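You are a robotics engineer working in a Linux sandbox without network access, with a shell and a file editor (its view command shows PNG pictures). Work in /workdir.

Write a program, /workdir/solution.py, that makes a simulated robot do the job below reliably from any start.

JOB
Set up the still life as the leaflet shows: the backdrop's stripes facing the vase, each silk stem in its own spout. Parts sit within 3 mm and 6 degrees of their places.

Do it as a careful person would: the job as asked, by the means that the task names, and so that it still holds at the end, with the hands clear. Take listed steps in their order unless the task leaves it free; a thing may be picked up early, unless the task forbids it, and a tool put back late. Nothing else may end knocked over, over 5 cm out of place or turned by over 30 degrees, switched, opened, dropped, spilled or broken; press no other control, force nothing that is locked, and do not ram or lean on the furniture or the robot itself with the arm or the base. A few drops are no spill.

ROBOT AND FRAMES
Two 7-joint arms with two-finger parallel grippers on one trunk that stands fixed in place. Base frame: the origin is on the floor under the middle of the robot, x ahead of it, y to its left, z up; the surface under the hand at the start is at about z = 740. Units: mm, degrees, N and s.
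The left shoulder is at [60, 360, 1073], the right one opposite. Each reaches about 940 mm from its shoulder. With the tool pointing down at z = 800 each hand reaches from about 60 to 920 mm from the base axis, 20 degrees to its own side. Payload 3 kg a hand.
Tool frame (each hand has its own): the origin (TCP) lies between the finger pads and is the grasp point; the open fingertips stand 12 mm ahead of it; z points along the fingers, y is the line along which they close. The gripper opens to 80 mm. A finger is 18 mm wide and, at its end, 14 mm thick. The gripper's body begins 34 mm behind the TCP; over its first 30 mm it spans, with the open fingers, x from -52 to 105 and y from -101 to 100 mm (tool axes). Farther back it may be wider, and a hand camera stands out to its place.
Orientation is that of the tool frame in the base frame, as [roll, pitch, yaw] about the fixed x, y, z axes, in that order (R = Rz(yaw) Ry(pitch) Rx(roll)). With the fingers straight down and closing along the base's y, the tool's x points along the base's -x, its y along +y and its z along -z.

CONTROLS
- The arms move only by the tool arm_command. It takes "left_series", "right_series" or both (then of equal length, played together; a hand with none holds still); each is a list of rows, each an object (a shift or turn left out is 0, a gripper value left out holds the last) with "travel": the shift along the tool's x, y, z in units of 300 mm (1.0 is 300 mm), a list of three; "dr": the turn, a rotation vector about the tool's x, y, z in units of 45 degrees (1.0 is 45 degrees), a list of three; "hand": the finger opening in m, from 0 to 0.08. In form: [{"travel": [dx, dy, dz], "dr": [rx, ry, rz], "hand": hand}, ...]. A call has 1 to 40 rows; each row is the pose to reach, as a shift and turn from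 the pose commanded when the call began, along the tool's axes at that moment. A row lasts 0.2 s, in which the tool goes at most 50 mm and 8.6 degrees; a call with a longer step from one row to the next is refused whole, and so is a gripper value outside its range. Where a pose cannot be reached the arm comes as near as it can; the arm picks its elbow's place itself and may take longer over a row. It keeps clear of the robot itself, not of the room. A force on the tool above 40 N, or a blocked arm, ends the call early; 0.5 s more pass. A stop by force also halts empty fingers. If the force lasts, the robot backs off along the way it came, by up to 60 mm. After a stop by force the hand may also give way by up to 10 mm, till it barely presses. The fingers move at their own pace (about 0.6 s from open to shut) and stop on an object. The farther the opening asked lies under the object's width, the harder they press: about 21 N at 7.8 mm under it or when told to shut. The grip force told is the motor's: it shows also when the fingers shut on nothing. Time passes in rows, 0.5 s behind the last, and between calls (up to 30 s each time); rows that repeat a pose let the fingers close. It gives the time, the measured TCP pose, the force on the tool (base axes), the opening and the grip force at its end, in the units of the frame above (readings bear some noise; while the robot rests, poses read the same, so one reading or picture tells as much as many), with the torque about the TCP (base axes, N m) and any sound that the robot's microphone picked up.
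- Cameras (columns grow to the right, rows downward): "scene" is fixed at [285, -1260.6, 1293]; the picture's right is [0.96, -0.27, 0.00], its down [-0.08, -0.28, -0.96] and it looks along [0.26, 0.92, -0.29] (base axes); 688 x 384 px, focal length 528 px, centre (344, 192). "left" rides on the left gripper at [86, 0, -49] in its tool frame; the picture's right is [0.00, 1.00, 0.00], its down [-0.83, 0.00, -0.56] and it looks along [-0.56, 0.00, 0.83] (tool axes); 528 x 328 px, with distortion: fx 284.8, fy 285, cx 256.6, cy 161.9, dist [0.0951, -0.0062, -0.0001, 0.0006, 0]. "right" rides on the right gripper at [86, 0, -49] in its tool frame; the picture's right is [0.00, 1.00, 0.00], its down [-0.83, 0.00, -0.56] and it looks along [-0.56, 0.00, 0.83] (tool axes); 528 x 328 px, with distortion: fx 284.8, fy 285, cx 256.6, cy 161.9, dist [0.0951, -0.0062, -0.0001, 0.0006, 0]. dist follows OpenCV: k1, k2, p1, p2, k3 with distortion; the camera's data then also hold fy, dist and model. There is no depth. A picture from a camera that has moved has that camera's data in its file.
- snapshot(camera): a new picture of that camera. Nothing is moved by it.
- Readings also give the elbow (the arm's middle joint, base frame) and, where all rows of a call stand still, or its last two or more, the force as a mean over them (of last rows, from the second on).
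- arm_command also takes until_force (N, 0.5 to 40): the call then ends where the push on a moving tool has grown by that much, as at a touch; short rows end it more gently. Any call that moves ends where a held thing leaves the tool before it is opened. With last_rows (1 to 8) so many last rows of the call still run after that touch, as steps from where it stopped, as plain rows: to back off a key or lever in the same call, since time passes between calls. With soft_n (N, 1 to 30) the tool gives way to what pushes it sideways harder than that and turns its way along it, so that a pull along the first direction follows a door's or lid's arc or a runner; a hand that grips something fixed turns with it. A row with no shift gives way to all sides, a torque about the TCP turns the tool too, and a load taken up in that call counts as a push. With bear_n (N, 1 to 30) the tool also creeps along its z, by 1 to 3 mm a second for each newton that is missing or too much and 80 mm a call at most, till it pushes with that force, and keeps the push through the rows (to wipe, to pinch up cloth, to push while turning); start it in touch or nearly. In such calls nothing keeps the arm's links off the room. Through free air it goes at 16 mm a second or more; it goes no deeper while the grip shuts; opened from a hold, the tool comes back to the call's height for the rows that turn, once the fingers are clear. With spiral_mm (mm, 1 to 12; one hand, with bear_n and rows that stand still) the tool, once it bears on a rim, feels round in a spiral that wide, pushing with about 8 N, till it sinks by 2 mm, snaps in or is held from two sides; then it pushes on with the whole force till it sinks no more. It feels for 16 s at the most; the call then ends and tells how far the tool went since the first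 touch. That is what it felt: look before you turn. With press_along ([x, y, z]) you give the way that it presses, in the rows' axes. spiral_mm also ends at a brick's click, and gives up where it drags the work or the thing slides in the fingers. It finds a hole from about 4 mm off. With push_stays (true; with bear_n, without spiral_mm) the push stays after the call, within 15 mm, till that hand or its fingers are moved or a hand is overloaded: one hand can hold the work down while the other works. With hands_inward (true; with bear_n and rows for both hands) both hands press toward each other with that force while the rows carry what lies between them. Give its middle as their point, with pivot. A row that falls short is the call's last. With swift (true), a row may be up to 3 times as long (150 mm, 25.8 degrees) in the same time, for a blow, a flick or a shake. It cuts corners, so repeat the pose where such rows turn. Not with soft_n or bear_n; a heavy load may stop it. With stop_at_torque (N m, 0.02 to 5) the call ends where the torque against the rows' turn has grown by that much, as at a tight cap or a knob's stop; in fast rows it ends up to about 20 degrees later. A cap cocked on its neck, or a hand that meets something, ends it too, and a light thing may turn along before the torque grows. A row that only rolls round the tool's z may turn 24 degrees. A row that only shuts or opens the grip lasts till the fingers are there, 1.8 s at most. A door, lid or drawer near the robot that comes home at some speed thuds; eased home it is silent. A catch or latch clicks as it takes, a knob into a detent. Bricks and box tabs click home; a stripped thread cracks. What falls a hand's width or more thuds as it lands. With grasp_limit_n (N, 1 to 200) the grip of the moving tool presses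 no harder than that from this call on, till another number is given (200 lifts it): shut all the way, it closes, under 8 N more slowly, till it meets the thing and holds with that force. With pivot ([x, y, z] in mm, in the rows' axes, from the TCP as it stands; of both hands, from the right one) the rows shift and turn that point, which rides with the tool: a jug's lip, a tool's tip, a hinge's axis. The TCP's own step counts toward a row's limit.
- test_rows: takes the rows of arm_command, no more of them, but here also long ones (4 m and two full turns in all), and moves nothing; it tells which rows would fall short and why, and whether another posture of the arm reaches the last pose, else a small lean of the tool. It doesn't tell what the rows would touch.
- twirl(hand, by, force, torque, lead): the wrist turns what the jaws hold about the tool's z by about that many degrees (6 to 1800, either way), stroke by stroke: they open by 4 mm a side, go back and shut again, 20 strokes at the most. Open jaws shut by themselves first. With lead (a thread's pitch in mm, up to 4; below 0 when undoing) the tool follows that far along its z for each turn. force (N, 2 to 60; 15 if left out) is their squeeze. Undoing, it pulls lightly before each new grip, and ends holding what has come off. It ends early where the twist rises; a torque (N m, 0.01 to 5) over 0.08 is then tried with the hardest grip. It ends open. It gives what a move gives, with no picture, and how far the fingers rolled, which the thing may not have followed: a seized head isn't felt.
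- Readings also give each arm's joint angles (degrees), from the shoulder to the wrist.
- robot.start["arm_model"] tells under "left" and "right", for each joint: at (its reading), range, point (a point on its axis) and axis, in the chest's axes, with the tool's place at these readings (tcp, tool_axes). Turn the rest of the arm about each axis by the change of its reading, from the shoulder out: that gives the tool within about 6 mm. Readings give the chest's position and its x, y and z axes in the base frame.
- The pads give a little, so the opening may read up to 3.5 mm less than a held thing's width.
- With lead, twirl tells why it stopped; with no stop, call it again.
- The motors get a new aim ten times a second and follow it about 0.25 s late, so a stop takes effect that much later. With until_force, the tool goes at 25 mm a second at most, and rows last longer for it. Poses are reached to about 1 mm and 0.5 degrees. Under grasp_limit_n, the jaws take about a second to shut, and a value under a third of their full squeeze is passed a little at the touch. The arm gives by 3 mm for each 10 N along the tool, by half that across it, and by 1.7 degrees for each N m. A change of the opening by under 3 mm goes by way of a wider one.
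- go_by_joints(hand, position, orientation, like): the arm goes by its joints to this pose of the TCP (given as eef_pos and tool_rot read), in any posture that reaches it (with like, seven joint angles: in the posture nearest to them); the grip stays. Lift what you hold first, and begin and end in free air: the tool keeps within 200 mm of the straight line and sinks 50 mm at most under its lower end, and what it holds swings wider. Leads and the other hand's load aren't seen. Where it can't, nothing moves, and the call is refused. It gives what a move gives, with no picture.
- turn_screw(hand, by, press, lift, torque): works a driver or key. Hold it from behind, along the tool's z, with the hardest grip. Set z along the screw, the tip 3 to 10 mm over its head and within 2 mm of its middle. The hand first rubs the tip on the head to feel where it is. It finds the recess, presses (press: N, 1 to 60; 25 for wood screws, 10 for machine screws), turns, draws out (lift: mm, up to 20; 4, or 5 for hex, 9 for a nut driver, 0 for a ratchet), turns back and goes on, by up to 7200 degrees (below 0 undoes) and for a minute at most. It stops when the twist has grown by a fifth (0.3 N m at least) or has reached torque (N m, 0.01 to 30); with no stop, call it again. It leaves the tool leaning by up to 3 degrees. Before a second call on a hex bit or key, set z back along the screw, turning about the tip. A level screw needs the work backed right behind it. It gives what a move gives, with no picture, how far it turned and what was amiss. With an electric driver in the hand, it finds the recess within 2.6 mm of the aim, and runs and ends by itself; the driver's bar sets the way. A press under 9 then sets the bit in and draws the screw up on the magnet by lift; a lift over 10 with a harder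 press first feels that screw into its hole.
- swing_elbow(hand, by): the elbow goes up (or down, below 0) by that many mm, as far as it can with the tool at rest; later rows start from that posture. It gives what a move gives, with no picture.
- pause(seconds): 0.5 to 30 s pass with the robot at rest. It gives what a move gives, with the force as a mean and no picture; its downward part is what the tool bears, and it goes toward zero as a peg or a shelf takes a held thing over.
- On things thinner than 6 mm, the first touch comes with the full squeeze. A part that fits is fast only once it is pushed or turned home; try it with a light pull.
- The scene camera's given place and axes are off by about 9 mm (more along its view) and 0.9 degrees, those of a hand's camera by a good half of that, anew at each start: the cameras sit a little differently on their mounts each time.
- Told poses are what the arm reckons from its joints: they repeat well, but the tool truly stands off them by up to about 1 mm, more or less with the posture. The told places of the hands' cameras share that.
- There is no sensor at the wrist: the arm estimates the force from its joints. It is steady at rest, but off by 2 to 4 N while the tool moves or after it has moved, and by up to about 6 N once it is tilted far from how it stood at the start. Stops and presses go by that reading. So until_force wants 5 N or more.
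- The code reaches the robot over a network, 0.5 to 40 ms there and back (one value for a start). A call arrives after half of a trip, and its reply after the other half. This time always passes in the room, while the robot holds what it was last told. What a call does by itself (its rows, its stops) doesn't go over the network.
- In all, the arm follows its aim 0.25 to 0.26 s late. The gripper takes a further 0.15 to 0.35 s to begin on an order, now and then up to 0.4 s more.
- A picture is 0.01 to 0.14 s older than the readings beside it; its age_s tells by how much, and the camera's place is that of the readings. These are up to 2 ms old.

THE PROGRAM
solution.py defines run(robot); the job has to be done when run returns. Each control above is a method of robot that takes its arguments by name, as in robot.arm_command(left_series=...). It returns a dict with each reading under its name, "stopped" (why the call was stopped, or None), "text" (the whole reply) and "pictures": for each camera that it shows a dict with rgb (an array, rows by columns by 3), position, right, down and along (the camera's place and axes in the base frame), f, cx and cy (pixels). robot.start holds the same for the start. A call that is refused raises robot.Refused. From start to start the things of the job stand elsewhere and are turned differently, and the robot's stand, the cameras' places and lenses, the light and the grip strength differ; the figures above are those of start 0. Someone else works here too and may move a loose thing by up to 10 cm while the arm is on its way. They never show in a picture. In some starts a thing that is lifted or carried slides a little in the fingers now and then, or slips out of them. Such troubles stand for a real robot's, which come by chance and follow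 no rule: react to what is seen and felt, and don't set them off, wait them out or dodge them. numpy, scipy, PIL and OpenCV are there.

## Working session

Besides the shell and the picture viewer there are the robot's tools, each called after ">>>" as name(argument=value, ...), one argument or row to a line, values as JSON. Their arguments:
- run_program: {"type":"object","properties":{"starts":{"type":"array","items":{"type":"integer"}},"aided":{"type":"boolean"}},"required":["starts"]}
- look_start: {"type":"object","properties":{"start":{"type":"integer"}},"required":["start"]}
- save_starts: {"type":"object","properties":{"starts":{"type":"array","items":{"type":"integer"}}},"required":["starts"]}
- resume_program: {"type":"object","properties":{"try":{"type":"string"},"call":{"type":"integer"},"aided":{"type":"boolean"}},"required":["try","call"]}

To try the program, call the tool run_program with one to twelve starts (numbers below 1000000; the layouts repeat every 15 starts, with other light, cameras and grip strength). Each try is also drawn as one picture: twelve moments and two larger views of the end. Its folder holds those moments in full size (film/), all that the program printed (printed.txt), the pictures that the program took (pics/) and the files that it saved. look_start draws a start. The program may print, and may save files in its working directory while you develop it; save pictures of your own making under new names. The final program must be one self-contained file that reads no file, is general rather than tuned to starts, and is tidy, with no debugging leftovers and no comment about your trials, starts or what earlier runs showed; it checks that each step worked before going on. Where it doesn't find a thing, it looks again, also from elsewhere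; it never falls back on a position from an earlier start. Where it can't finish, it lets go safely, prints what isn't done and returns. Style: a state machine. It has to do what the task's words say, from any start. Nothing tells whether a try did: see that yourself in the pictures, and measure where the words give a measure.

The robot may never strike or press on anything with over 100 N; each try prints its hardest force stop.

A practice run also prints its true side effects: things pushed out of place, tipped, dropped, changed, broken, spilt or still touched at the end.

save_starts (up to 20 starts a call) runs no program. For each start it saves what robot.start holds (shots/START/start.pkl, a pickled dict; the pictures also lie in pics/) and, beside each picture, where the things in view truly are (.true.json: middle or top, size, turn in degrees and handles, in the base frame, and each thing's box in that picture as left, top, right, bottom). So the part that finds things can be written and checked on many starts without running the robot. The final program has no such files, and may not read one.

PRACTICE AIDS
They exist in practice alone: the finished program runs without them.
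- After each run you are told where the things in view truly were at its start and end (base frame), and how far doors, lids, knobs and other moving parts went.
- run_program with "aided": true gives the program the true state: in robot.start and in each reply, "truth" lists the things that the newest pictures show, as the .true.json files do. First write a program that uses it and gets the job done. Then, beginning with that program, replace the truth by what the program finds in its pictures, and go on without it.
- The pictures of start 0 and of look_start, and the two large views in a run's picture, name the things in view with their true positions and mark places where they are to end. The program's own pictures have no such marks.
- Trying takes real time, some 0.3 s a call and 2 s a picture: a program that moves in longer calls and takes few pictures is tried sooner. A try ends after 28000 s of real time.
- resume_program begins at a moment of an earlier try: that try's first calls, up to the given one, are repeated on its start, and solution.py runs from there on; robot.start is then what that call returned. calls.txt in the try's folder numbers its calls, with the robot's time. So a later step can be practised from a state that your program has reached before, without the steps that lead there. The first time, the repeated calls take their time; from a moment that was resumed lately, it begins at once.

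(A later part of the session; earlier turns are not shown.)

```bash
cd /workdir/runs; for d in 038_* 039_*; do awk -v d=$d '/^fetch.*backdrop/{f=1} f&&/fit#.*backdrop/{match($0,/met\[[^]]*\]/); m=substr($0,RSTART,RLENGTH); match($0,/z\[[^]]*\]/); print d, m, substr($0,RSTART,RLENGTH); f=0}' $d/debug.txt; done | awk '{printf "%s | ", $0} NR%2==0{print ""}'; cd ../dev; sed -n 1,321p src/c_view.py | grep -n "def edges_met" -A14
```

```text
038_start407 met[179, 176, 56] z[-0.    0.04  1.  ] | 038_start408 met[154, 180, 83] z[-0.    0.04  1.  ] | 
038_start410 met[171, 156, 77] z[-0.    0.04  1.  ] | 038_start412 met[151, 174, 76] z[-0.    0.04  1.  ] | 
038_start412 met[190, 183, 89] z[0.05 0.   1.  ] | 038_start412 met[191, 176, 81] z[0.05 0.   1.  ] | 
038_start413 met[158, 153, 80] z[0.   0.04 1.  ] | 038_start414 met[178, 167, 65] z[-0.    0.04  1.  ] | 
038_start416 met[165, 139, 69] z[0.   0.04 1.  ] | 038_start417 met[146, 155, 73] z[-0.    0.05  1.  ] | 
038_start418 met[188, 155, 65] z[-0.    0.04  1.  ] | 038_start418 met[198, 186, 31] z[-0.01  0.    1.  ] | 
038_start419 met[149, 180, 112] z[-0.    0.05  1.  ] | 038_start419 met[210, 210, 59] z[0.02 0.   1.  ] | 
038_start419 met[209, 194, 88] z[0.04 0.   1.  ] | 038_start429 met[195, 177, 90] z[-0.    0.04  1.  ] | 
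038_start432 met[142, 146, 25] z[-0.   -0.03  1.  ] | 039_start303 met[134, 166, 61] z[-0.    0.04  1.  ] | 
039_start303 met[148, 154, 53] z[ 0.03 -0.    1.  ] | 039_start303 met[176, 177, 27] z[-0.03  0.    1.  ] | 
039_start307 met[134, 179, 58] z[-0.    0.04  1.  ] | 039_start307 met[196, 212, 75] z[0.02 0.   1.  ] | 
039_start307 met[199, 181, 76] z[0.02 0.   1.  ] | 039_start307 met[195, 176, 48] z[-0.01  0.    1.  ] | 
039_start412 met[154, 184, 80] z[-0.    0.04  1.  ] | 039_start414 met[183, 168, 59] z[-0.    0.04  1.  ] | 
039_start416 met[192, 141, 80] z[-0.    0.04  1.  ] | 039_start416 met[190, 174, 48] z[0.02 0.   1.  ] | 
039_start417 met[148, 149, 48] z[-0.  0.  1.] | 039_start418 met[187, 166, 61] z[-0.    0.04  1.  ] | 
039_start418 met[200, 190, 11] z[-0.04  0.    1.  ] | 039_start418 met[186, 195, 90] z[0.05 0.   1.  ] | 
039_start450 met[149, 173, 98] z[0.   0.04 1.  ] | 039_start450 met[214, 199, 22] z[-0.01  0.    1.  ] | 
039_start452 met[183, 177, 75] z[-0.    0.04  1.  ] | 039_start455 met[183, 177, 72] z[-0.01  0.04  1.  ] | 
039_start459 met[169, 157, 85] z[-0.    0.04  1.  ] | 039_start461 met[157, 140, 70] z[-0.    0.04  1.  ] | 
039_start461 met[171, 159, 86] z[0.05 0.   1.  ] | 248:def edges_met(shape, T, view):
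249-    """For each point of a shape that is in view, whether its edge is found there."""
250-    _, _, offset, weight = measure(shape, T, view, 2)
251-    return (abs(offset) < 1.0) & (weight > 0.15)
252-
253-
254-def fit(shape, T, views, spread, reaches=(8, 5, 3, 2, 2), wobble=0.0, mount=None):
255-    """Moves a shape from T onto its edges in the views; returns its pose and the share of edges met.
256-
257-    spread: how far it may be off, along and about its own axes. wobble: how far each camera may be
258-    off its told place; the views are corrected. mount: how far all may be off alike on their mount.
259-    """
260-    sway = [wobble] * 3 + [wobble / 6] * 3
261-    sigma = np.maximum(np.r_[spread, np.zeros(6) if mount is None else mount, sway * len(views)], 1e-4)
262-    x = np.zeros(len(sigma))
```

```bash
cd /workdir/dev; ./lg 039_start414 'inspect_part.*rose' 90 170; grep -v '^ ' ../runs/039_start414/debug.txt | tail -42 | head -30
```

```text
inspect_part #257 t399 r435 cpu40 rose left ASIDE c362 o52 hold[-17.8 -6.2 125.5] z[0.99 0.07 -0.14]
 . view 60 left az-25 el40 eye [-9. 209. 111.]
 . view 61 left az-99 el60 eye [152. 271. 219.]
 . fit#71 rose v[60, 61] sh0.83 met[83, 90] d[-0.5 -0.1 1.9] r[0.3 -0.1 -0.] [116.7 92.8 -13.4] z[0.21 0.97 0.06] y[-0.98 0.22 0.]
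 . fit#72 rose v[60, 61] sh0.83 met[85, 88] d[0.1 -0.1 0.6] r[0. 0. 0.] [116.3 90.7 -13.6] z[0.21 0.97 0.06] y[-0.98 0.22 0.]
fetch #266 t416 r448 cpu42 rose left ASIDE c364 o52 hold[-17.8 -6.2 125.5] z[0.99 0.07 -0.14]
 . #267 cmd left rows10 op52.4 F[0.2, -0.6, 1.1] 
 . view 62 left az-170 el81 eye [175. 208. 140.]
 . fit#73 rose v[60, 61, 62] sh0.77 met[84, 90, 64] d[-0.1 0.2 0.2] r[-0. -0.1 -0.] [116.1 90.9 -13.6] z[0.21 0.97 0.06] y[-0.84 0.21 -0.5]
 . fit#74 rose v[60, 61, 62] sh0.75 met[84, 88, 64] d[0.1 0. 0.6] r[-0. -0. -0.] [116.1 90.8 -13.7] z[0.21 0.97 0.06] y[-0.84 0.21 -0.5]
grasp #271 t424 r453 cpu42 
 . #272 cmd left rows4 op52.4 F[-1.3, -0.4, -0.2] 
 . #273 cmd left rows9 op52.4 F[-1.1, -0.4, 1.3] 
 . #274 cmd left rows10 op23.2 F[-1.3, -0.6, 1.1] 
 . #275 cmd left rows6 op11.1 F[-0.1, -0.1, 0.5] STOP row 6 (left hand): the held thing left the tool 
!! grasp: the rose does not come along: STOP row 6 (left hand): the held thing left the tool; the commanded pose is now the measured one
recover #275 t437 r463 cpu42 
 . #277 cmd left rows10 op51.8 F[0.0, 0.0, 0.5] 
 . #278 cmd left rows1 op51.8 F[0.2, 0.1, 0.6] 
!! the rose is not where it should be
search #279 t447 r471 cpu42 
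 . view 63 left az-24 el40 eye [-129. 282. 250.]
 . view 64 left az-124 el75 eye [175. 219. 304.]
 . view 65 left az-75 el40 eye [59. 435. 250.]
choose #288 t461 r482 cpu43 
 . place rose [131.4 70.9 -26.5] z[0.76 0.64 0.15] y[-0.64 0.76 -0.] [209.7 81.4]
 . true silk rose [184.1 113.7 -15.] 24.0 82
 . true small rose gouache pot [77.1 726.7 -8.] -99.0 0
reconsider #288 t461 r482 cpu43 
!! no way is found to take the rose
!! the rose is not where it should be
search #289 t464 r485 cpu44 
 . view 66 left az-24 el40 eye [-77. 239. 250.]
 . view 67 left az-75 el60 eye [138. 294. 335.]
 . view 68 left az50 el60 eye [36. -56. 393.]
choose #299 t481 r498 cpu45 
 . place rose [131.8 70.4 -27.5] z[0.75 0.64 0.15] y[-0.65 0.76 -0.] [210.5 81.1]
 . true silk rose [184.1 113.7 -15.] 24.0 82
 . true small rose gouache pot [77.1 726.7 -8.] -99.0 0
reconsider #299 t481 r498 cpu45 
!! no way is found to take the rose
!! the rose is not where it should be
search #300 t486 r501 cpu46 
 . view 69 left az-49 el40 eye [-0. 336. 250.]
 . view 70 left az-50 el59 eye [66. 258. 335.]
 . #308 swing left to err6 extra+0.0 op51.8 
 . view 71 left az50 el60 eye [37. -56. 393.]
choose #310 t501 r514 cpu47 
 . place rose [131.4 70.5 -26.4] z[0.76 0.64 0.15] y[-0.65 0.76 -0.] [209.6 81.6]
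 . true silk rose [184.1 113.7 -15.] 24.0 82
 . true small rose gouache pot [77.1 726.7 -8.] -99.0 0
reconsider #310 t501 r514 cpu47 
!! no way is found to take the rose
!! the rose is not where it should be
search #311 t505 r518 cpu48 
 . view 72 left az-24 el60 eye [-16. 210. 396.]
 . view 73 left az-75 el40 eye [112. 390. 252.]
 . view 74 left az-25 el40 eye [-76. 239. 249.]
choose #321 t521 r532 cpu50 
 . place rose [128.6 71.2 -24.1] z[0.74 0.65 0.17] y[-0.66 0.75 -0.] [206.4 80.4]
 . true silk rose [184.1 113.7 -15.] 24.0 82
 . true small rose gouache pot [77.1 726.7 -8.] -99.0 0
reconsider #321 t521 r532 cpu50 
!! no way is found to take the rose
!! the rose is not where it should be
search #322 t524 r534 cpu50 
 . view 75 left az-50 el40 eye [-3. 338. 250.]
 . #326 swing left to err6 extra+0.1 op51.8 
 . view 76 left az109 el88 eye [179. 100. 383.]
 . view 77 left az-75 el60 eye [133. 295. 335.]
choose #331 t540 r547 cpu52 
 . place rose [131. 70.6 -26.4] z[0.76 0.63 0.14] y[-0.64 0.77 0.] [209.3 82.]
 . true silk rose [184.1 113.7 -15.] 24.0 82
 . true small rose gouache pot [77.1 726.7 -8.] -99.0 0
reconsider #331 t540 r547 cpu52 
!! no way is found to take the rose
!! the rose is not where it should be
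search #332 t543 r550 cpu52 
 . view 78 left az-50 el60 eye [66. 258. 335.]
 . view 79 left az-24 el40 eye [-76. 239. 250.]
 . view 80 left az50 el60 eye [36. -56. 393.]
choose #342 t558 r564 cpu54 
reconsider #342 t558 r564 cpu54 
!! no way is found to take the rose
!! the rose is not where it should be
search #343 t562 r567 cpu54 
 . view 81 left az-24 el60 eye [-17. 210. 396.]
 . view 82 left az-75 el40 eye [110. 390. 252.]
 . view 83 left az-75 el59 eye [137. 295. 335.]
choose #353 t576 r579 cpu56 
reconsider #396 t651 r645 cpu63 
!! no way is found to take the rose
!! the rose is not where it should be
search #397 t655 r648 cpu63 
choose #407 t668 r660 cpu65 
reconsider #407 t668 r660 cpu65 
!! no way is found to take the rose
!! the rose is not where it should be
search #408 t672 r662 cpu65 
choose #419 t688 r677 cpu67 
reconsider #419 t688 r677 cpu67 
!! no way is found to take the rose
!! the rose is not where it should be
search #420 t692 r681 cpu67 
choose #430 t708 r696 cpu69 
reconsider #430 t708 r696 cpu69 
!! no way is found to take the rose
!! the rose is not where it should be
search #431 t711 r699 cpu69 
choose #442 t729 r724 cpu71 
reconsider #442 t729 r724 cpu71 
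!! no way is found to take the rose
!! the rose is not where it should be
search #443 t733 r728 cpu71 
choose #452 t746 r746 cpu72 
reconsider #452 t746 r746 cpu73 
!! no way is found to take the rose
!! the rose is not where it should be
search #453 t750 r750 cpu73 
choose #462 t762 r769 cpu74 
```

```bash
cd /workdir/runs; for d in */; do s=${d##*start}; s=${s%/}; if [ -f $d/debug.txt ] && [ $((s%15)) = 9 ] && [[ $d > 032 ]]; then echo "== $d"; awk '/^fetch.*rose.*ASIDE/{f=1;n=0} f{ if ($0 ~ /^fetch|cmd|!!|swing|^carry|^lay/) print; n++; if(n>26) f=0}' $d/debug.txt | sed 's/  */ /g' | cut -c1-130 | head -18; fi; done
```

```text
== 032_start264/
fetch #305 t876 r838 cpu105 rose left ASIDE c474 o52 hold[-21. -0.8 121.5] z[ 0.89 -0.43 -0.14]
 . #306 cmd left rows5 op52.1 F[0.2, 0.7, -1.4] 
 . #311 cmd left rows4 op52.1 F[1.2, 2.9, -1.0] 
 . #312 cmd left rows9 op52.1 F[1.5, 2.7, 0.7] 
 . #313 cmd left rows5 op52.1 F[1.4, 2.5, 0.5] 
 . #316 cmd left rows10 op24.4 F[1.4, 2.3, 0.5] 
 . #319 cmd left rows8 op24.4 F[-0.4, 0.6, 1.7] 
 . #323 cmd left rows7 op24.1 F[0.2, 1.9, 0.0] 
 . #327 cmd left rows10 op0.0 F[-0.1, 1.7, 0.2] stopped in row 3 (left hand): the held thing left the tool 
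 . #331 cmd left rows14 op0.0 F[2.4, 1.2, -1.3] 
== 033_start294/
== 033_start309/
== 033_start324/
fetch #283 t423 r560 cpu38 rose left ASIDE c377 o52 hold[-17.8 -6.2 125.5] z[ 0.99 0.07 -0.14]
 . #284 cmd left rows10 op52.4 F[-2.2, 0.0, 2.4] 
 . #289 cmd left rows4 op52.4 F[-1.7, 0.8, 1.7] 
 . #290 cmd left rows9 op52.4 F[0.2, 0.3, 2.9] 
 . #291 cmd left rows10 op24.8 F[0.5, 0.0, 2.3] 
 . #292 cmd left rows6 op24.8 F[0.1, -1.2, 0.3] 
carry #292 t443 r578 cpu38 rose left ASIDE c377 o52 hold[-17.8 -5.9 125.1] z[ 0.99 0.07 -0.13]
 . #293 swing left to [120. 189. 87.] err2 extra+0.0 op24.8 
 . #294 swing left to [ 77. 233. 116.] err1 extra-0.0 op24.8 
 . #295 swing left to [ -3. 287. 132.] err1 extra+0.1 op24.8 
 . #296 swing left to [ -4. 281. 53.] err1 extra+0.1 op24.8 
lay_down #296 t449 r584 cpu39 
 . #297 cmd left rows14 op24.8 F[-0.6, -0.4, 2.0] 
 . #298 cmd left rows10 op51.8 F[-0.9, -0.3, 1.9] 
 . #299 cmd left rows5 op51.8 F[-0.6, 1.4, 0.3] 
== 033_start339/
== 034_start354/
fetch #283 t423 r411 cpu32 rose left ASIDE c398 o52 hold[-17.8 -11.2 125.5] z[ 0.99 0.07 -0.14]
 . #284 cmd left rows10 op52.0 F[2.0, 1.2, -0.1] 
 . #289 cmd left rows4 op52.0 F[0.1, -0.8, 1.8] 
 . #290 cmd left rows9 op52.0 F[1.2, -1.7, 0.4] 
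 . #291 cmd left rows10 op23.6 F[0.7, -1.9, 1.0] 
 . #292 cmd left rows6 op23.6 F[1.0, -1.2, 0.5] 
carry #292 t442 r435 cpu32 rose left ASIDE c398 o52 hold[-18.1 -11.4 125.7] z[ 0.99 0.07 -0.14]
 . #293 swing left to [135. 344. 103.] err0 extra+0.0 op23.6 
 . #294 swing left to [ 80. 313. 75.] err1 extra+0.1 op23.6 
 . #295 swing left to [ -4. 281. 53.] err1 extra+0.0 op23.6 
lay_down #295 t446 r442 cpu32 
 . #296 cmd left rows14 op23.6 F[1.6, 1.1, 1.4] 
 . #297 cmd left rows10 op52.4 F[0.7, 1.4, 0.9] 
 . #298 cmd left rows6 op52.4 F[0.7, 1.7, -0.6] 
== 034_start369/
fetch #282 t406 r400 cpu34 rose left ASIDE c369 o52 hold[-17.8 -6.2 125.5] z[ 0.99 0.07 -0.14]
 . #283 cmd left rows10 op51.8 F[0.7, -0.2, 0.1] 
 . #288 cmd left rows4 op51.8 F[2.2, -1.6, 1.4] 
 . #289 cmd left rows9 op51.8 F[0.6, -1.3, -0.1] 
 . #290 cmd left rows10 op25.0 F[-0.2, -0.8, 0.1] 
 . #291 cmd left rows6 op25.0 F[0.9, -0.3, -0.7] 
carry #291 t426 r429 cpu34 rose left ASIDE c369 o52 hold[-17.5 -6.4 125.6] z[ 0.99 0.07 -0.14]
 . #292 swing left to [120. 309. 125.] err1 extra+0.3 op25.0 
 . #293 swing left to [ 73. 292. 92.] err1 extra-0.0 op25.0 
 . #294 swing left to [ -6. 282. 54.] err0 extra+0.1 op25.0 
lay_down #294 t431 r436 cpu34 
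 . #295 cmd left rows14 op25.0 F[1.1, -0.4, 1.3] 
 . #296 cmd left rows10 op51.8 F[1.0, -1.4, 0.5] 
 . #297 cmd left rows6 op51.8 F[0.2, -0.2, -1.0] 
== 034_start384/
fetch #286 t425 r430 cpu35 rose left ASIDE c404 o52 hold[-17.8 -11.2 125.5] z[ 0.99 0.07 -0.14]
 . #287 cmd left rows10 op52.0 F[1.1, -0.5, -0.8] 
 . #292 cmd left rows4 op52.0 F[-0.3, 0.1, -0.4] 
 . #293 cmd left rows10 op52.0 F[-0.1, -1.3, -0.2] 
 . #294 cmd left rows10 op24.0 F[0.4, -1.0, -1.0] 
 . #295 cmd left rows6 op13.5 F[-0.2, -0.5, -2.2] stopped in row 6 (left hand): the held thing left the tool 
!! grasp: the rose does not come along: stopped in row 6 (left hand): the held thing left the tool; the commanded pose is now the 
 . #296 cmd left rows1 op0.0 F[-0.1, -0.5, -1.0] 
carry #296 t445 r454 cpu35 rose left ASIDE c404 o52 hold[-17.1 -11. 125.7] z[ 0.99 0.07 -0.14]
 . #297 swing left to [116. 183. 88.] err1 extra+0.0 op0.0 
 . #298 swing left to [ 75. 228. 119.] err0 extra-0.0 op0.0 
 . #299 swing left to [ -3. 287. 132.] err0 extra+0.1 op0.0 
 . #300 swing left to [ -5. 281. 53.] err0 extra+0.1 op0.0 
!! carry: the rose has slipped out
!! the rose is not where it should be
== 034_start399/
fetch #436 t623 r658 cpu44 rose left ASIDE c398 o52 hold[-17.8 -11.2 125.5] z[ 0.99 0.07 -0.14]
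 . #437 cmd left rows10 op51.4 F[1.0, 1.7, 0.6] 
 . #442 cmd left rows4 op51.4 F[0.2, 1.1, -0.6] 
 . #443 cmd left rows10 op51.4 F[-0.2, 0.5, -2.1] 
 . #444 cmd left rows10 op24.5 F[1.7, 0.5, -1.4] 
 . #445 cmd left rows6 op24.5 F[1.8, 0.8, -1.9] 
carry #445 t643 r675 cpu44 rose left ASIDE c398 o52 hold[-18.3 -10.5 125.5] z[ 0.99 0.07 -0.14]
 . #446 swing left to [147. 240. 97.] err1 extra+0.2 op24.5 
 . #447 swing left to [139. 340. 142.] err1 extra+0.7 op24.5 
 . #448 swing left to [ 80. 304. 98.] err1 extra-0.0 op24.5 
 . #449 swing left to [ -4. 281. 53.] err1 extra+0.7 op24.5 
lay_down #449 t650 r682 cpu44 
 . #450 cmd left rows14 op24.5 F[0.3, -1.3, 0.3] 
 . #451 cmd left rows10 op52.5 F[-0.8, -0.6, 0.9] 
 . #452 cmd left rows6 op52.5 F[-1.0, 0.7, -1.3] 
== 038_start414/
fetch #265 t400 r706 cpu34 rose left ASIDE c367 o52 hold[-17.8 -10.6 125.5] z[ 0.99 0.03 -0.14]
 . #266 cmd left rows10 op52.1 F[-0.1, -1.9, 1.4] 
 . #271 cmd left rows4 op52.1 F[-1.3, -1.2, -0.3] 
 . #272 cmd left rows10 op52.1 F[0.1, -2.5, 1.1] 
 . #273 cmd left rows10 op23.5 F[0.1, -2.6, 1.5] 
 . #274 cmd left rows6 op23.5 F[-1.1, -0.6, 1.3] 
carry #274 t419 r728 cpu34 rose left ASIDE c367 o52 hold[-18.1 -10.7 125.7] z[ 0.99 0.03 -0.14]
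 . #275 swing left to [116. 185. 84.] err1 extra+0.1 op23.5 
 . #276 swing left to [ 73. 226. 110.] err1 extra+0.0 op23.5 
 . #277 swing left to [ -5. 282. 123.] err0 extra+0.0 op23.5 
 . #278 swing left to [ -5. 280. 53.] err0 extra+0.0 op23.5 
lay_down #278 t425 r736 cpu34 
 . #279 cmd left rows14 op23.5 F[0.3, -1.2, -0.3] 
 . #280 cmd left rows10 op52.4 F[0.4, -1.4, -0.3] 
 . #281 cmd left rows6 op52.4 F[1.4, -0.6, -0.9] 
== 038_start429/
fetch #283 t420 r735 cpu34 rose left ASIDE c402 o52 hold[-17.8 -11.2 125.5] z[ 0.99 0.07 -0.14]
 . #284 cmd left rows10 op52.5 F[1.2, -1.2, 0.2] 
 . #289 cmd left rows4 op52.5 F[1.2, -0.3, 0.7] 
 . #290 cmd left rows10 op52.5 F[1.1, -0.7, 0.3] 
 . #291 cmd left rows10 op23.5 F[1.3, -0.4, 0.5] 
 . #292 cmd left rows6 op23.5 F[1.5, -0.4, 0.6] 
carry #292 t439 r756 cpu34 rose left ASIDE c402 o52 hold[-17.9 -10.9 125.4] z[ 0.99 0.07 -0.14]
 . #293 swing left to [118. 183. 85.] err1 extra+0.0 op23.5 
 . #294 swing left to [ 75. 225. 112.] err1 extra+0.0 op23.5 
 . #295 swing left to [ -5. 281. 123.] err0 extra-0.0 op23.5 
 . #296 swing left to [ -5. 281. 52.] err0 extra+0.2 op23.5 
lay_down #296 t445 r765 cpu35 
 . #297 cmd left rows14 op23.5 F[0.6, -0.4, 0.3] 
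 . #298 cmd left rows10 op52.5 F[0.7, -0.9, 0.2] 
 . #299 cmd left rows6 op52.5 F[1.4, 0.9, -0.7] 
== 039_start414/
fetch #266 t416 r448 cpu42 rose left ASIDE c364 o52 hold[-17.8 -6.2 125.5] z[ 0.99 0.07 -0.14]
 . #267 cmd left rows10 op52.4 F[0.2, -0.6, 1.1] 
 . #272 cmd left rows4 op52.4 F[-1.3, -0.4, -0.2] 
 . #273 cmd left rows9 op52.4 F[-1.1, -0.4, 1.3] 
 . #274 cmd left rows10 op23.2 F[-1.3, -0.6, 1.1] 
 . #275 cmd left rows6 op11.1 F[-0.1, -0.1, 0.5] stopped in row 6 (left hand): the held thing left the tool 
!! grasp: the rose does not come along: stopped in row 6 (left hand): the held thing left the tool; the commanded pose is now the 
 . #277 cmd left rows10 op51.8 F[0.0, 0.0, 0.5] 
 . #278 cmd left rows1 op51.8 F[0.2, 0.1, 0.6] 
!! the rose is not where it should be
!! no way is found to take the rose
!! the rose is not where it should be
== 039_start459/
fetch #267 t408 r459 cpu40 rose left ASIDE c401 o52 hold[-17.8 -11.2 125.5] z[ 0.99 0.07 -0.14]
 . #268 cmd left rows10 op51.8 F[-0.4, -1.8, 1.4] 
 . #273 cmd left rows4 op51.8 F[-2.5, -3.2, 0.9] 
 . #274 cmd left rows10 op51.8 F[-3.2, -1.7, 0.8] 
 . #275 cmd left rows10 op24.1 F[-3.0, -1.9, 0.2] 
 . #276 cmd left rows6 op24.1 F[-1.7, -2.0, 2.1] 
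carry #276 t428 r471 cpu41 rose left ASIDE c401 o52 hold[-18.4 -11.6 125.7] z[ 0.99 0.07 -0.13]
 . #277 swing left to [109. 174. 116.] err1 extra+0.1 op24.1 
 . #278 swing left to [ 58. 222. 168.] err1 extra+0.0 op24.1 
 . #279 swing left to [-35. 281. 193.] err1 extra+0.1 op24.1 
 . #280 swing left to [ -4. 281. 54.] err1 extra+0.1 op24.1 
lay_down #280 t434 r476 cpu41 
 . #281 cmd left rows14 op24.1 F[-0.3, -0.3, 1.9] 
 . #282 cmd left rows10 op52.1 F[-0.2, -0.1, 1.5] 
 . #283 cmd left rows6 op52.1 F[0.9, -1.8, -0.4] 
```

```bash
cd /workdir/dev; sed -n 262,276p src/d_parts.py; sed -n 1,433p src/b_arm.py
```

```text
    def __init__(self, name, bare, length, head, probes):
        super().__init__(name, bare, length, [((0, 0, bare + 4), (0, 0, bare + 8), 4.5), head], probes)
        low = self.holds((51, 58, 65, 72), (0,), (0, 10, 20), (3, 4.5, 7, 10))
        anywhere = self.holds(range(bare - 5, 12, -6), (0,), range(-36, 37, 12), (3, 5, 9), (0, 180))
        across_head = self.holds([head[0][2]], (0,), range(-36, 37, 12), (7,), range(0, 360, 20))
        along_head = self.holds([head[0][2] + 1], (0, 2, 4), (-8, 0, 8), (-6, -4, -2, 1), (80, 90, 100, 260, 270, 280))
        along_head = [shifted(g, side * Y) for (g, _), side in itertools.product(along_head, (-10, -5, 0, 5, 10))]
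        self.grips = [
            self.stalk_grip([(g, cost + 0.3 * (g[2, 3] - 50) + 25 * abs(g[2, 2] + 0.2)) for g, cost in low]),
            self.stalk_grip([(g, cost + 0.1 * abs(g[2, 3] - 0.6 * bare) + 15 * abs(g[2, 2])) for g, cost in anywhere]),
            Grip([(g, 80 + 40 * abs(g[2, 1])) for g, _ in across_head], 60, (20, 54), force=6, blocks=self.blocks()[:2]),
            Grip([(g, 80 + 40 * abs(g[2, 0]) + 4 * norm(g[:2, 3] * [1, 0.7])) for g in along_head], 52, (3, 42), force=5,
                 blocks=self.blocks())]

    def misfit(self, T, seat):

# ---------------------------------------------------------------- the arms

def angle_about(axis, a, b):
    a = a - (a @ axis)[..., None] * axis
    b = b - (b @ axis)[..., None] * axis
    return np.degrees(np.arctan2(np.cross(a, b) @ axis, (a * b).sum(-1)))


def two_turns(w1, w2, a, b):
    """Both pairs of angles with turn(w1, t1) turn(w2, t2) a = b, for axes square to each other."""
    a = a + 0 * b
    u, v = b @ w1, a @ w2
    rest = (b * b).sum(-1) - u * u - v * v
    side = np.sqrt(np.where(rest >= 0, rest, np.nan))
    for sign in (1, -1):
        mid = u[..., None] * w1 + v[..., None] * w2 + sign * side[..., None] * np.cross(w1, w2)
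        yield angle_about(w1, mid, b), angle_about(w2, a, mid)


class Chain:
    """The joints of one arm, kept as they stand when all read zero."""

    # Balls round the links: link, place from the shoulder (y to the inner side), radius.
    BALLS = np.array([
        (0, 0, 0, -290, 105), (0, 0, 0, -190, 75), (0, 0, 0, -100, 70), (0, 0, 55, 0, 72), (0, 0, -55, 0, 72),
        (1, 0, 0, 90, 70), (1, 0, 0, 160, 64), (2, 10, 0, 230, 66), (2, 82, 52, 316, 64), (2, 82, -52, 316, 64),
        (3, 30, 0, 380, 68), (3, 0, 0, 440, 62), (4, 0, 15, 500, 60), (4, 0, 55, 560, 50), (4, 0, 75, 620, 45),
        (4, 0, 68, 700, 58), (5, 0, 0, 700, 58), (5, -45, 0, 700, 56), (5, -88, 0, 680, 52), (5, -88, 0, 725, 50)])

    def __init__(self, model, chest):
        self.limits = np.array(model["range"])
        self.axis = unit(np.array(model["axis"]) @ chest[:3, :3].T)
        self.point = apply(chest, model["point"])
        tool = chest @ pose(model["tcp"], axes(model["tool_axes"][2], np.array(model["tool_axes"][0])))
        R, t = self.links(-np.array(model["at"]))
        self.axis = np.einsum("kij,kj->ki", R, self.axis)
        self.point = np.einsum("kij,kj->ki", R, self.point) + t
        self.tool = pose(t[6], R[6]) @ tool
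        self.ball_link = self.BALLS[:, 0].astype(int)
        self.ball_place = self.point[0] + self.BALLS[:, 1:4] * [1, -np.sign(self.point[0, 1]), 1]

    def links(self, q):
        q = np.asarray(q, float)
        R, t, Rs, ts = np.eye(3), np.zeros(3), [], []
        for k in range(7):
            S = turn(self.axis[k], q[..., k])
            t = t + (R @ (self.point[k] - S @ self.point[k])[..., None])[..., 0]
            R = R @ S
            Rs.append(R), ts.append(t)
        return np.stack(Rs, -3), np.stack(ts, -2)

    def place(self, q):
        """The tool's place and axes and the middles of the balls, for rows of joint angles."""
        R, t = self.links(q)
        balls = np.einsum("nkij,kj->nki", R[:, self.ball_link], self.ball_place) + t[:, self.ball_link]
        return R[:, 6] @ self.tool[:3, 3] + t[:, 6], R[:, 6] @ self.tool[:3, :3], balls

    def tool_at(self, q):
        p, R, _ = self.place(np.array([q]))
        return pose(p[0], R[0])

    def slack(self, q):
        """Degrees left to the nearest joint stop or to the stretched arm."""
        ends = np.minimum(q - self.limits[:, 0], self.limits[:, 1] - q).min(-1)
        return np.minimum(ends, q[..., 3] - 33)

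    def wrists(self, poses):
        """For each tool pose, the wrist's place nearest to the shoulder, and how much farther the arm could stretch."""
        c, way = self.point, poses[:, :3, 2]
        flange = poses[:, :3, 3] - (self.tool[2, 3] - c[4, 2]) * way
        wrist = flange + norm(c[6, :2] - c[4, :2]) * unit(np.cross(np.cross(way, c[0] - flange), way))
        return wrist, norm(c[3] - c[0]) + norm(c[4] - c[3]) - norm(wrist - c[0])

    def postures(self, T):
        """All joint angles that put the tool at T, for a range of angles of the last joint."""
        w, c = self.axis, self.point
        q7 = np.arange(*self.limits[6], 3.0)
        whole = T @ inv(self.tool)
        R6 = whole[:3, :3] @ turn(w[6], -q7)
        wrist = apply(whole, c[6]) + R6 @ (c[4] - c[6])
        a, b = c[4] - c[3], c[0] - c[3]
        cos = (a @ a + b @ b - norm(wrist - c[0]) ** 2) / (2 * norm(a) * norm(b))
        q4 = (angle_about(w[3], a, b) - np.degrees(np.arccos(np.where(abs(cos) < 1, cos, np.nan)))) % 360
        R4 = turn(w[3], q4)
        from_wrist = np.einsum("kji,kj->ki", R6, c[0] - wrist)
        from_forearm = np.einsum("kji,j->ki", R4, b) - a
        found = []
        for q5, q6 in two_turns(w[4], w[5], from_wrist, from_forearm):
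            R3 = R6 @ turn(w[5], -q6) @ turn(w[4], -q5) @ R4.transpose(0, 2, 1)
            for q1, q2 in two_turns(w[0], w[1], w[2], R3 @ w[2]):
                rest = turn(w[1], -q2) @ turn(w[0], -q1) @ R3
                found.append(np.c_[q1, q2, angle_about(w[2], w[1], rest @ w[1]), q4, q5, q6, q7])
        q = np.concatenate(found)
        q = q[np.isfinite(q).all(1)]
        return q[self.slack(q) > 4]

    def follow(self, q, T):
        """The posture at T that the arm slides into from q, or None."""
        p, R, _ = self.place(np.array([q]))
        for _ in range(8):
            Rs, ts = self.links(q)
            axis = np.einsum("kij,kj->ki", Rs, self.axis)
            arm = p[0] - np.einsum("kij,kj->ki", Rs, self.point) - ts
            J = np.r_[np.radians(np.cross(axis, arm)).T, 5 * axis.T]
            error = np.r_[T[:3, 3] - p[0], 5 * rotvec(T[:3, :3] @ R[0].T)]
            if norm(error) < 0.5:
                return q if self.slack(q) > 3 else None
            q = q + np.clip(J.T @ np.linalg.solve(J @ J.T + 0.02 * np.eye(6), error), -12, 12)
            p, R, _ = self.place(np.array([q]))
        return None


def balls(points, radius):
    points = np.reshape(points, (-1, 3))
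    return np.c_[points, np.full(len(points), float(radius))]


NOTHING = np.zeros((0, 4))
PALM = np.concatenate([
    balls(lattice((0, -81, -100), (0, 81, -54), 23), 21), balls(lattice((-12, -78, -40), (12, 78, -40), 24), 6),
    balls(lattice((-40, -6, -74), (-40, 6, -54), 20), 14), balls(line((35, 0, -92), (75, 0, -74), 15), 9),
    balls((93, 0, -66), 22), balls([(0, 0, -122), (0, 0, -155)], 46), balls([(0, 68, -135), (0, -68, -135)], 26)])
FINGER = np.concatenate([balls(lattice((-5.3, 4, -4), (5.3, 10, 8), 6), 4),
                         balls([(0, 10, -11), (0, 14, -19), (0, 16, -28)], 10)])
TOOL_DOWN = axes(-Z, -X)
FULL_FORCE = 200
CAMERA = pose((86, 0, -49), axes((-0.5625, 0, 0.8268), Y))


def finger_balls(opening):
    finger = FINGER + [0, opening / 2, 0, 0]
    return np.r_[finger, finger * [1, -1, 1, 1]]


def hand_balls(opening, load=NOTHING):
    return np.concatenate([PALM, finger_balls(opening), load])


def block(T, low, high, rounding=0.0):
    """An obstacle: a box in the frame T, grown all round by rounding."""
    low, high = np.array(low, float), np.array(high, float)
    return T @ pose((low + high) / 2), (high - low) / 2, rounding


class Space:
    """What an arm has to keep clear of: blocks, and balls for the other arm."""

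    def __init__(self, blocks, others=NOTHING):
        self.blocks, self.others = list(blocks), others
        self.axes = np.concatenate([b[0][:3, :3] for b in blocks], axis=1).astype(np.float32)
        self.offsets = np.concatenate([b[0][:3, 3] @ b[0][:3, :3] for b in blocks]).astype(np.float32)
        self.halves = np.concatenate([b[1] for b in blocks]).astype(np.float32)
        self.rounding = np.array([b[2] for b in blocks], np.float32)

    def distance(self, points, spare=0.0):
        """From each point to the nearest thing; the other arm counts as spare mm nearer."""
        flat = points.reshape(-1, 3).astype(np.float32)
        d = np.abs(flat @ self.axes - self.offsets) - self.halves
        x, y, z = d[:, 0::3], d[:, 1::3], d[:, 2::3]
        outside = np.sqrt(np.maximum(x, 0) ** 2 + np.maximum(y, 0) ** 2 + np.maximum(z, 0) ** 2)
        d = (outside + np.minimum(np.maximum(np.maximum(x, y), z), 0) - self.rounding).min(1)
        if len(self.others):
            d = np.minimum(d, (cdist(flat, self.others[:, :3]) - self.others[:, 3]).min(1) - spare)
        return d.reshape(points.shape[:-1])

    def around(self, points, reach):
        """The same without the blocks that are far from all these points."""
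        low, high = points.min(0), points.max(0)
        near = [b for b in self.blocks
                if norm(np.maximum(abs(apply(inv(b[0]), (low + high) / 2)) - b[1], 0)) < reach + norm(high - low) / 2 + b[2]]
        return Space(near or self.blocks, self.others)

    def hand_room(self, poses, hand):
        poses, rooms = np.reshape(poses, (-1, 4, 4)), []
        for some in np.array_split(poses, len(poses) * len(hand) // 8000 + 1):
            points = hand[:, :3] @ some[:, :3, :3].transpose(0, 2, 1) + some[:, None, :3, 3]
            rooms.append((self.distance(points, 15) - hand[:, 3]).min(1))
        return np.concatenate(rooms)

    def hidden(self, eyes, targets, short=25):
        """For each eye, the share of the targets with something in between."""
        eyes, which = np.unique(np.round(eyes), axis=0, return_inverse=True)
        shares = []
        for eye in eyes:
            ends = targets + unit(eye - targets) * short
            points = ends + np.linspace(0, 1, 40)[:, None, None] ** 1.5 * (eye - ends)
            shares.append(np.mean(self.distance(points).min(0) < 2.5))
        return np.array(shares)[which.ravel()]


class Arm:
    """One arm with its hand and camera: its readings, its planning and its moves."""

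    WEIGHTS = np.array([1.5, 1.5, 1.2, 1.2, 0.7, 0.7, 0.4])

    def __init__(self, robot, name, readings):
        self.robot, self.name, self.readings = robot, name, readings
        chest = pose(readings["chest position"], np.array(readings["chest axes"]).T)
        self.chain = Chain(robot.start["arm_model"][name], chest)
        self.mount, self.white = np.eye(4), np.ones(3)
        self.load, self.force = NOTHING, FULL_FORCE
        self.settled, self.aim, self.home = True, self.T, self.q
        self.random = np.random.default_rng(0)

    @property
    def T(self):
        R = Rotation.from_euler("xyz", self.readings[self.name + "_tool_rot"], degrees=True).as_matrix()
        return pose(self.readings[self.name + "_eef_pos"], R)

    @property
    def q(self):
        return np.array(self.readings[self.name + "_joint angles"])

    @property
    def opening(self):
        return self.readings[self.name + "_opening"]

    @property
    def hand(self):
        return hand_balls(self.opening, self.load)

    def body(self, q=None, hand=None):
        """Balls round the whole arm."""
        hand = self.hand if hand is None else hand
        p, R, links = self.chain.place(np.array([self.q if q is None else q]))
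        return np.r_[np.c_[links[0], Chain.BALLS[:, 4]], np.c_[hand[:, :3] @ R[0].T + p[0], hand[:, 3]]]

    def link_room(self, q, space):
        """How far the links keep from the room, and the hand with its load from its own arm."""
        p, R, links = self.chain.place(q)
        radii = Chain.BALLS[:, 4]
        room = (space.distance(links[:, 5:], 15) - radii[5:]).min(1)
        tips = np.r_[[(0, 85, -75), (0, -85, -75), (93, 0, -66), (0, 0, 0)], self.load[::len(self.load) // 12 + 1, :3]]
        tips = tips @ R.transpose(0, 2, 1) + p[:, None]
        own = norm(tips[:, :, None] - links[:, None, :16]) - radii[:16] - 35
        wrist = norm(links[:, 15:, None] - links[:, None, :6]) - radii[:6] - 70
        return np.minimum(room, np.minimum(own.min((1, 2)), wrist.min((1, 2))))

    def room(self, q, space, hand):
        p, R, _ = self.chain.place(q)
        points = hand[:, :3] @ R.transpose(0, 2, 1) + p[:, None]
        return np.minimum(self.link_room(q, space), (space.distance(points, 15) - hand[:, 3]).min(1))

    def posture(self, poses, space, near=None, margin=6, key=0):
        """The best postures for going through these poses in straight lines, and their cost. key: the tightest pose."""
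        q = self.chain.postures(poses[key])
        if not len(q):
            return None
        near = self.q if near is None else near
        room = self.link_room(q, space)
        wrist_line = np.maximum(0, 14 - abs(q[:, 5])) * np.maximum(0, 1 - abs(abs(q[:, 4]) - 90) / 40)
        cost = (0.25 * norm((q - near) * self.WEIGHTS) + 2.5 * np.maximum(0, 25 - self.chain.slack(q))
                + np.maximum(0, 50 - room) + 4 * np.maximum(0, 16 - room) + 0.15 * abs(q[:, 2]) + 0.1 * abs(q[:, 0])
                + 2 * wrist_line)
        tried = []
        for k in np.argsort(cost):
            if room[k] < margin or any(norm(q[k] - other) < 25 for other in tried):
                continue
            tried.append(q[k])
            before, after = self.trace(q[k], poses[key::-1]), self.trace(q[k], poses[key:])
            if before is not None and after is not None:
                path = np.r_[before[:0:-1], after]
                if self.link_room(path, space).min() > min(room[k], max(margin, 12)) - 3:
                    return path, cost[k] + 2 * max(0, 15 - self.chain.slack(path).min())
            if len(tried) > 3:
                break
        return None

    def trace(self, q, poses):
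        path = [q]
        for A, B in zip(poses, poses[1:]):
            distance, turned = gap(A, B)
            for s in np.linspace(0, 1, int(max(distance / 40, turned / 12)) + 2)[1:]:
                q = self.chain.follow(path[-1], between(A, B, s))
                if q is None or abs(q - path[-1]).max() > 28:
                    return None
                path.append(q)

    def route(self, goal, space, bounds=None):
        """Postures to go through by the joints, as far from everything as can be found.

        bounds: two corners of a box in which the load is to stay, if it can.
        """
        hand, start = self.hand, self.q
        ends = np.array([start, goal])
        tight = self.room(ends, space, hand)

        def load_at(q):
            p, R, _ = self.chain.place(q)
            return R @ self.load[:, :3].mean(0) + p

        def free(a, b, margin):
            q = np.linspace(a, b, int(norm((b - a) * self.WEIGHTS) / 2.5) + 2)
            if bounded and not (abs(load_at(q) - (box.max(0) + box.min(0)) / 2) < np.ptp(box, axis=0) / 2 + 15).all():
                return False
            away = norm((q[:, None] - ends) * self.WEIGHTS)
            need = np.minimum(margin, (tight - 3 + 0.8 * away).min(1))
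            return all((self.room(q[k::4], space, hand) > need[k::4]).all() for k in range(min(4, len(q))))

        attempts = [(35, 120, False), (22, 400, False), (12, 700, False)]
        if bounds is not None:
            box, attempts = np.r_[bounds, load_at(ends)], [(35, 120, True), (22, 400, True)] + attempts[1:]
        for margin, tries, bounded in attempts:
            path = ends if free(start, goal, margin) else self.grow(ends, lambda a, b: free(a, b, margin), tries)
            if path is not None:
                short = [0]
                while short[-1] < len(path) - 1:
                    later = range(len(path) - 1, short[-1], -1)
                    short.append(next(k for k in later if k == short[-1] + 1 or free(path[short[-1]], path[k], margin)))
                return [path[k] for k in short[1:]]
        return None

    def grow(self, ends, free, tries):
        """Grows a tree of free joint moves from either end till the two meet."""
        trees = [[(end, None)] for end in ends]
        for tree in trees:
            T = self.chain.tool_at(tree[0][0])
            for by in (70 * Z, 140 * Z - 30 * X, 240 * Z - 70 * X, -80 * T[:3, 2], 60 * Z - 140 * T[:3, 2]):
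                path = self.trace(tree[0][0], [T, shifted(T, by)])
                if path is not None and free(path[0], path[-1]):
                    tree.append((path[-1], 0))
        pairs = sorted(itertools.product(*(range(len(tree)) for tree in trees)), key=sum)[1:]
        low, high = self.chain.limits.T + [[8], [-8]]
        for k in range(tries):
            if pairs:
                meeting = pairs.pop(0)
            else:
                one, other = trees[k % 2], trees[1 - k % 2]
                aim = ends[0] + self.random.random() * (ends[1] - ends[0]) + self.random.normal(0, 15 + k / 12, 7)
                aim = np.clip(aim, np.maximum(low, [-999, -999, -999, 42, -999, -999, -999]), high)
                parent = np.argmin([norm((q - aim) * self.WEIGHTS) for q, _ in one])
                step = aim - one[parent][0]
                q = one[parent][0] + step * min(1, 45 / norm(step * self.WEIGHTS))
                if not free(one[parent][0], q):
                    continue
                one.append((q, parent))
                meeting = (len(one) - 1, np.argmin([norm((x - q) * self.WEIGHTS) for x, _ in other]))[::1 - 2 * (k % 2)]
            if free(trees[0][meeting[0]][0], trees[1][meeting[1]][0]):
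                halves = [[], []]
                for half, tree, node in zip(halves, trees, meeting):
                    while node is not None:
                        half.append(tree[node][0])
                        node = tree[node][1]
                return halves[0][::-1] + halves[1]
        return None

    def note(self, reply):
        self.readings.update({k: v for k, v in reply.items() if k != "pictures"})
        return reply.get("stopped")

    def travel(self, route, T):
        """Goes through free air along a route that ends at the pose T.

        A load goes in short swings, since on long ones the robot may choose a way of its own.
        """
        stops = []
        for a, b in zip([self.q] + route, route):
            count = int(abs(b - a).max() // 45) + 1 if len(self.load) else 1
            stops += list(np.linspace(a, b, count + 1)[1:])
        for q in stops[:-1]:
            self.swing(q, self.chain.tool_at(q))
        self.swing(route[-1], T)

    def swing(self, q, T, splits=3):
        start = self.q
        if abs(q - start).max() < 0.3:
            return
        try:
            orientation = Rotation.from_matrix(T[:3, :3]).as_euler("xyz", degrees=True)
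            stopped = self.note(self.robot.go_by_joints(
                hand=self.name, position=T[:3, 3].tolist(), orientation=orientation.tolist(), like=q.tolist()))
        except self.robot.Refused as why:
            if not splits:
                raise Barred(f"the {self.name} arm refuses a move: {why}")
            middle = (start + q) / 2
            self.swing(middle, self.chain.tool_at(middle), splits - 1)
            return self.swing(q, T, splits - 1)
        self.settled, self.aim = False, self.T if stopped else T
        if stopped or gap(self.T, T)[0] > 10:
            raise Trouble(f"the {self.name} arm was stopped on its way: {stopped}")

    def slide(self, *poses, speed=100, opening=None, hold=0, **options):
        """Moves the tool through poses in straight lines; returns why it was stopped, if it was."""
        path = []
        for A, B in zip((self.aim,) + poses, poses):
            distance, turned = gap(A, B)
            count = int(np.ceil(max(distance / (0.2 * speed), turned / min(7.5, 0.06 * speed), 1)))
            path += [between(A, B, (k + 1) / count) for k in range(count)]
        while len(path) + hold > 40:
            path = path[::-2][::-1]
        rows = [{"travel": (T[:3, 3] / 300).tolist(), "dr": (rotvec(T) / 45).tolist()}
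                for T in inv(self.aim) @ np.array(path + path[-1:] * hold)]
        if opening is not None:
            rows[0]["hand"] = float(np.clip(opening, 0, 80)) / 1000
        stopped = self.note(self.robot.arm_command(**{self.name + "_series": rows}, **options))
        if stopped and "on the row's line" in stopped:
            passed = [between(A, B, s) for A, B in zip([self.aim] + path, path) for s in np.linspace(0, 1, 9)]
            self.aim = min(passed, key=lambda T: norm(T[:3, 3] - self.T[:3, 3]))
        else:
            self.aim = self.T if stopped else poses[-1]
        self.settled = hold >= 3 and not stopped
        return stopped

    def aiming_at(self, T):
        """The pose to ask for so that the tool, which hangs a little askew, comes to T."""
        return pose(T[:3, 3], (self.aim @ inv(self.T) @ T)[:3, :3])

    def grip(self, opening, force=None):
        """Sets the fingers and, if it is given, their greatest force from now on; returns what they read."""
        options = {} if force in (None, self.force) else {"grasp_limit_n": force}
        self.force = force or self.force
        self.slide(self.aim, opening=opening, hold=4 if self.force == FULL_FORCE else 9, **options)
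        return self.opening

    def wait(self, seconds):
        self.note(self.robot.pause(seconds=seconds))
        self.settled = True

    def settle(self):
        if not self.settled:
            self.wait(0.5)

    def look(self, blocks, spheres):
        """A picture from the hand at rest, without what these things and its own fingers cover."""
        self.settle()
        view = View(self.robot.snapshot(camera=self.name)["pictures"][self.name], self.mount, self.white)
        view.cover(blocks)
        for side in (1, -1):
            for low, high in (((-10, -1, -7), (10, 16, 13)), ((-11, 4, -40), (11, 28, -5))):
                view.open_to[view.hull(apply(self.T, (corners(low, high) + Y * self.opening / 2) * [1, side, 1]), 4)] = 0
        return view.behind(spheres)
```

```bash
cd /workdir/runs; grep -H "held thing left the tool" 03[1-9]_*/debug.txt | grep ' cmd ' | sed 's/  */ /g; s/debug.txt//; s/(.* hand): the held thing left the tool//' | cut -c1-110; echo; grep -H "slipped\|come along" 03[1-9]_*/printed.txt | sed 's/printed.txt//' | cut -c1-120 | head -40
```

```text
032_start264/: . #327 cmd left rows10 op0.0 F[-0.1, 1.7, 0.2] stopped in row 3  
033_start288/: . #563 cmd left rows6 op25.1 F[-0.5, 2.3, 2.3] stopped in row 3  
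033_start294/: . #82 cmd left rows6 op0.0 F[-1.5, -0.3, -0.3] stopped in row 6  
034_start384/: . #295 cmd left rows6 op13.5 F[-0.2, -0.5, -2.2] stopped in row 6  
034_start399/: . #82 cmd left rows6 op0.0 F[0.7, -0.9, -0.6] stopped in row 6  
035_start305/: . #83 cmd right rows6 op23.9 F[1.3, 2.0, -0.7] stopped in row 6  
039_start414/: . #275 cmd left rows6 op11.1 F[-0.1, -0.1, 0.5] stopped in row 6  
039_start450/: . #258 cmd right rows6 op0.0 F[0.9, 0.5, 0.3] stopped in row 6  

031_start269/:carry: the sprig has slipped out
033_start288/:grasp: the poppy does not come along: stopped in row 3 (left hand): the held thing left the tool; the comm
033_start294/:grasp: the backdrop does not come along: stopped in row 6 (left hand): the held thing left the tool; the c
034_start384/:grasp: the rose does not come along: stopped in row 6 (left hand): the held thing left the tool; the comma
034_start384/:carry: the rose has slipped out
034_start399/:grasp: the backdrop does not come along: stopped in row 6 (left hand): the held thing left the tool; the c
034_start399/:grasp: the rose does not come along: None
035_start305/:grasp: the poppy does not come along: stopped in row 6 (right hand): the held thing left the tool; the com
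035_start305/:grasp: the poppy does not come along: None
035_start306/:grasp: the lid does not come along: None
036_start1005/:grasp: the poppy does not come along: None
039_start414/:grasp: the rose does not come along: stopped in row 6 (left hand): the held thing left the tool; the comma
039_start450/:grasp: the lid does not come along: stopped in row 6 (right hand): the held thing left the tool; the comma
```

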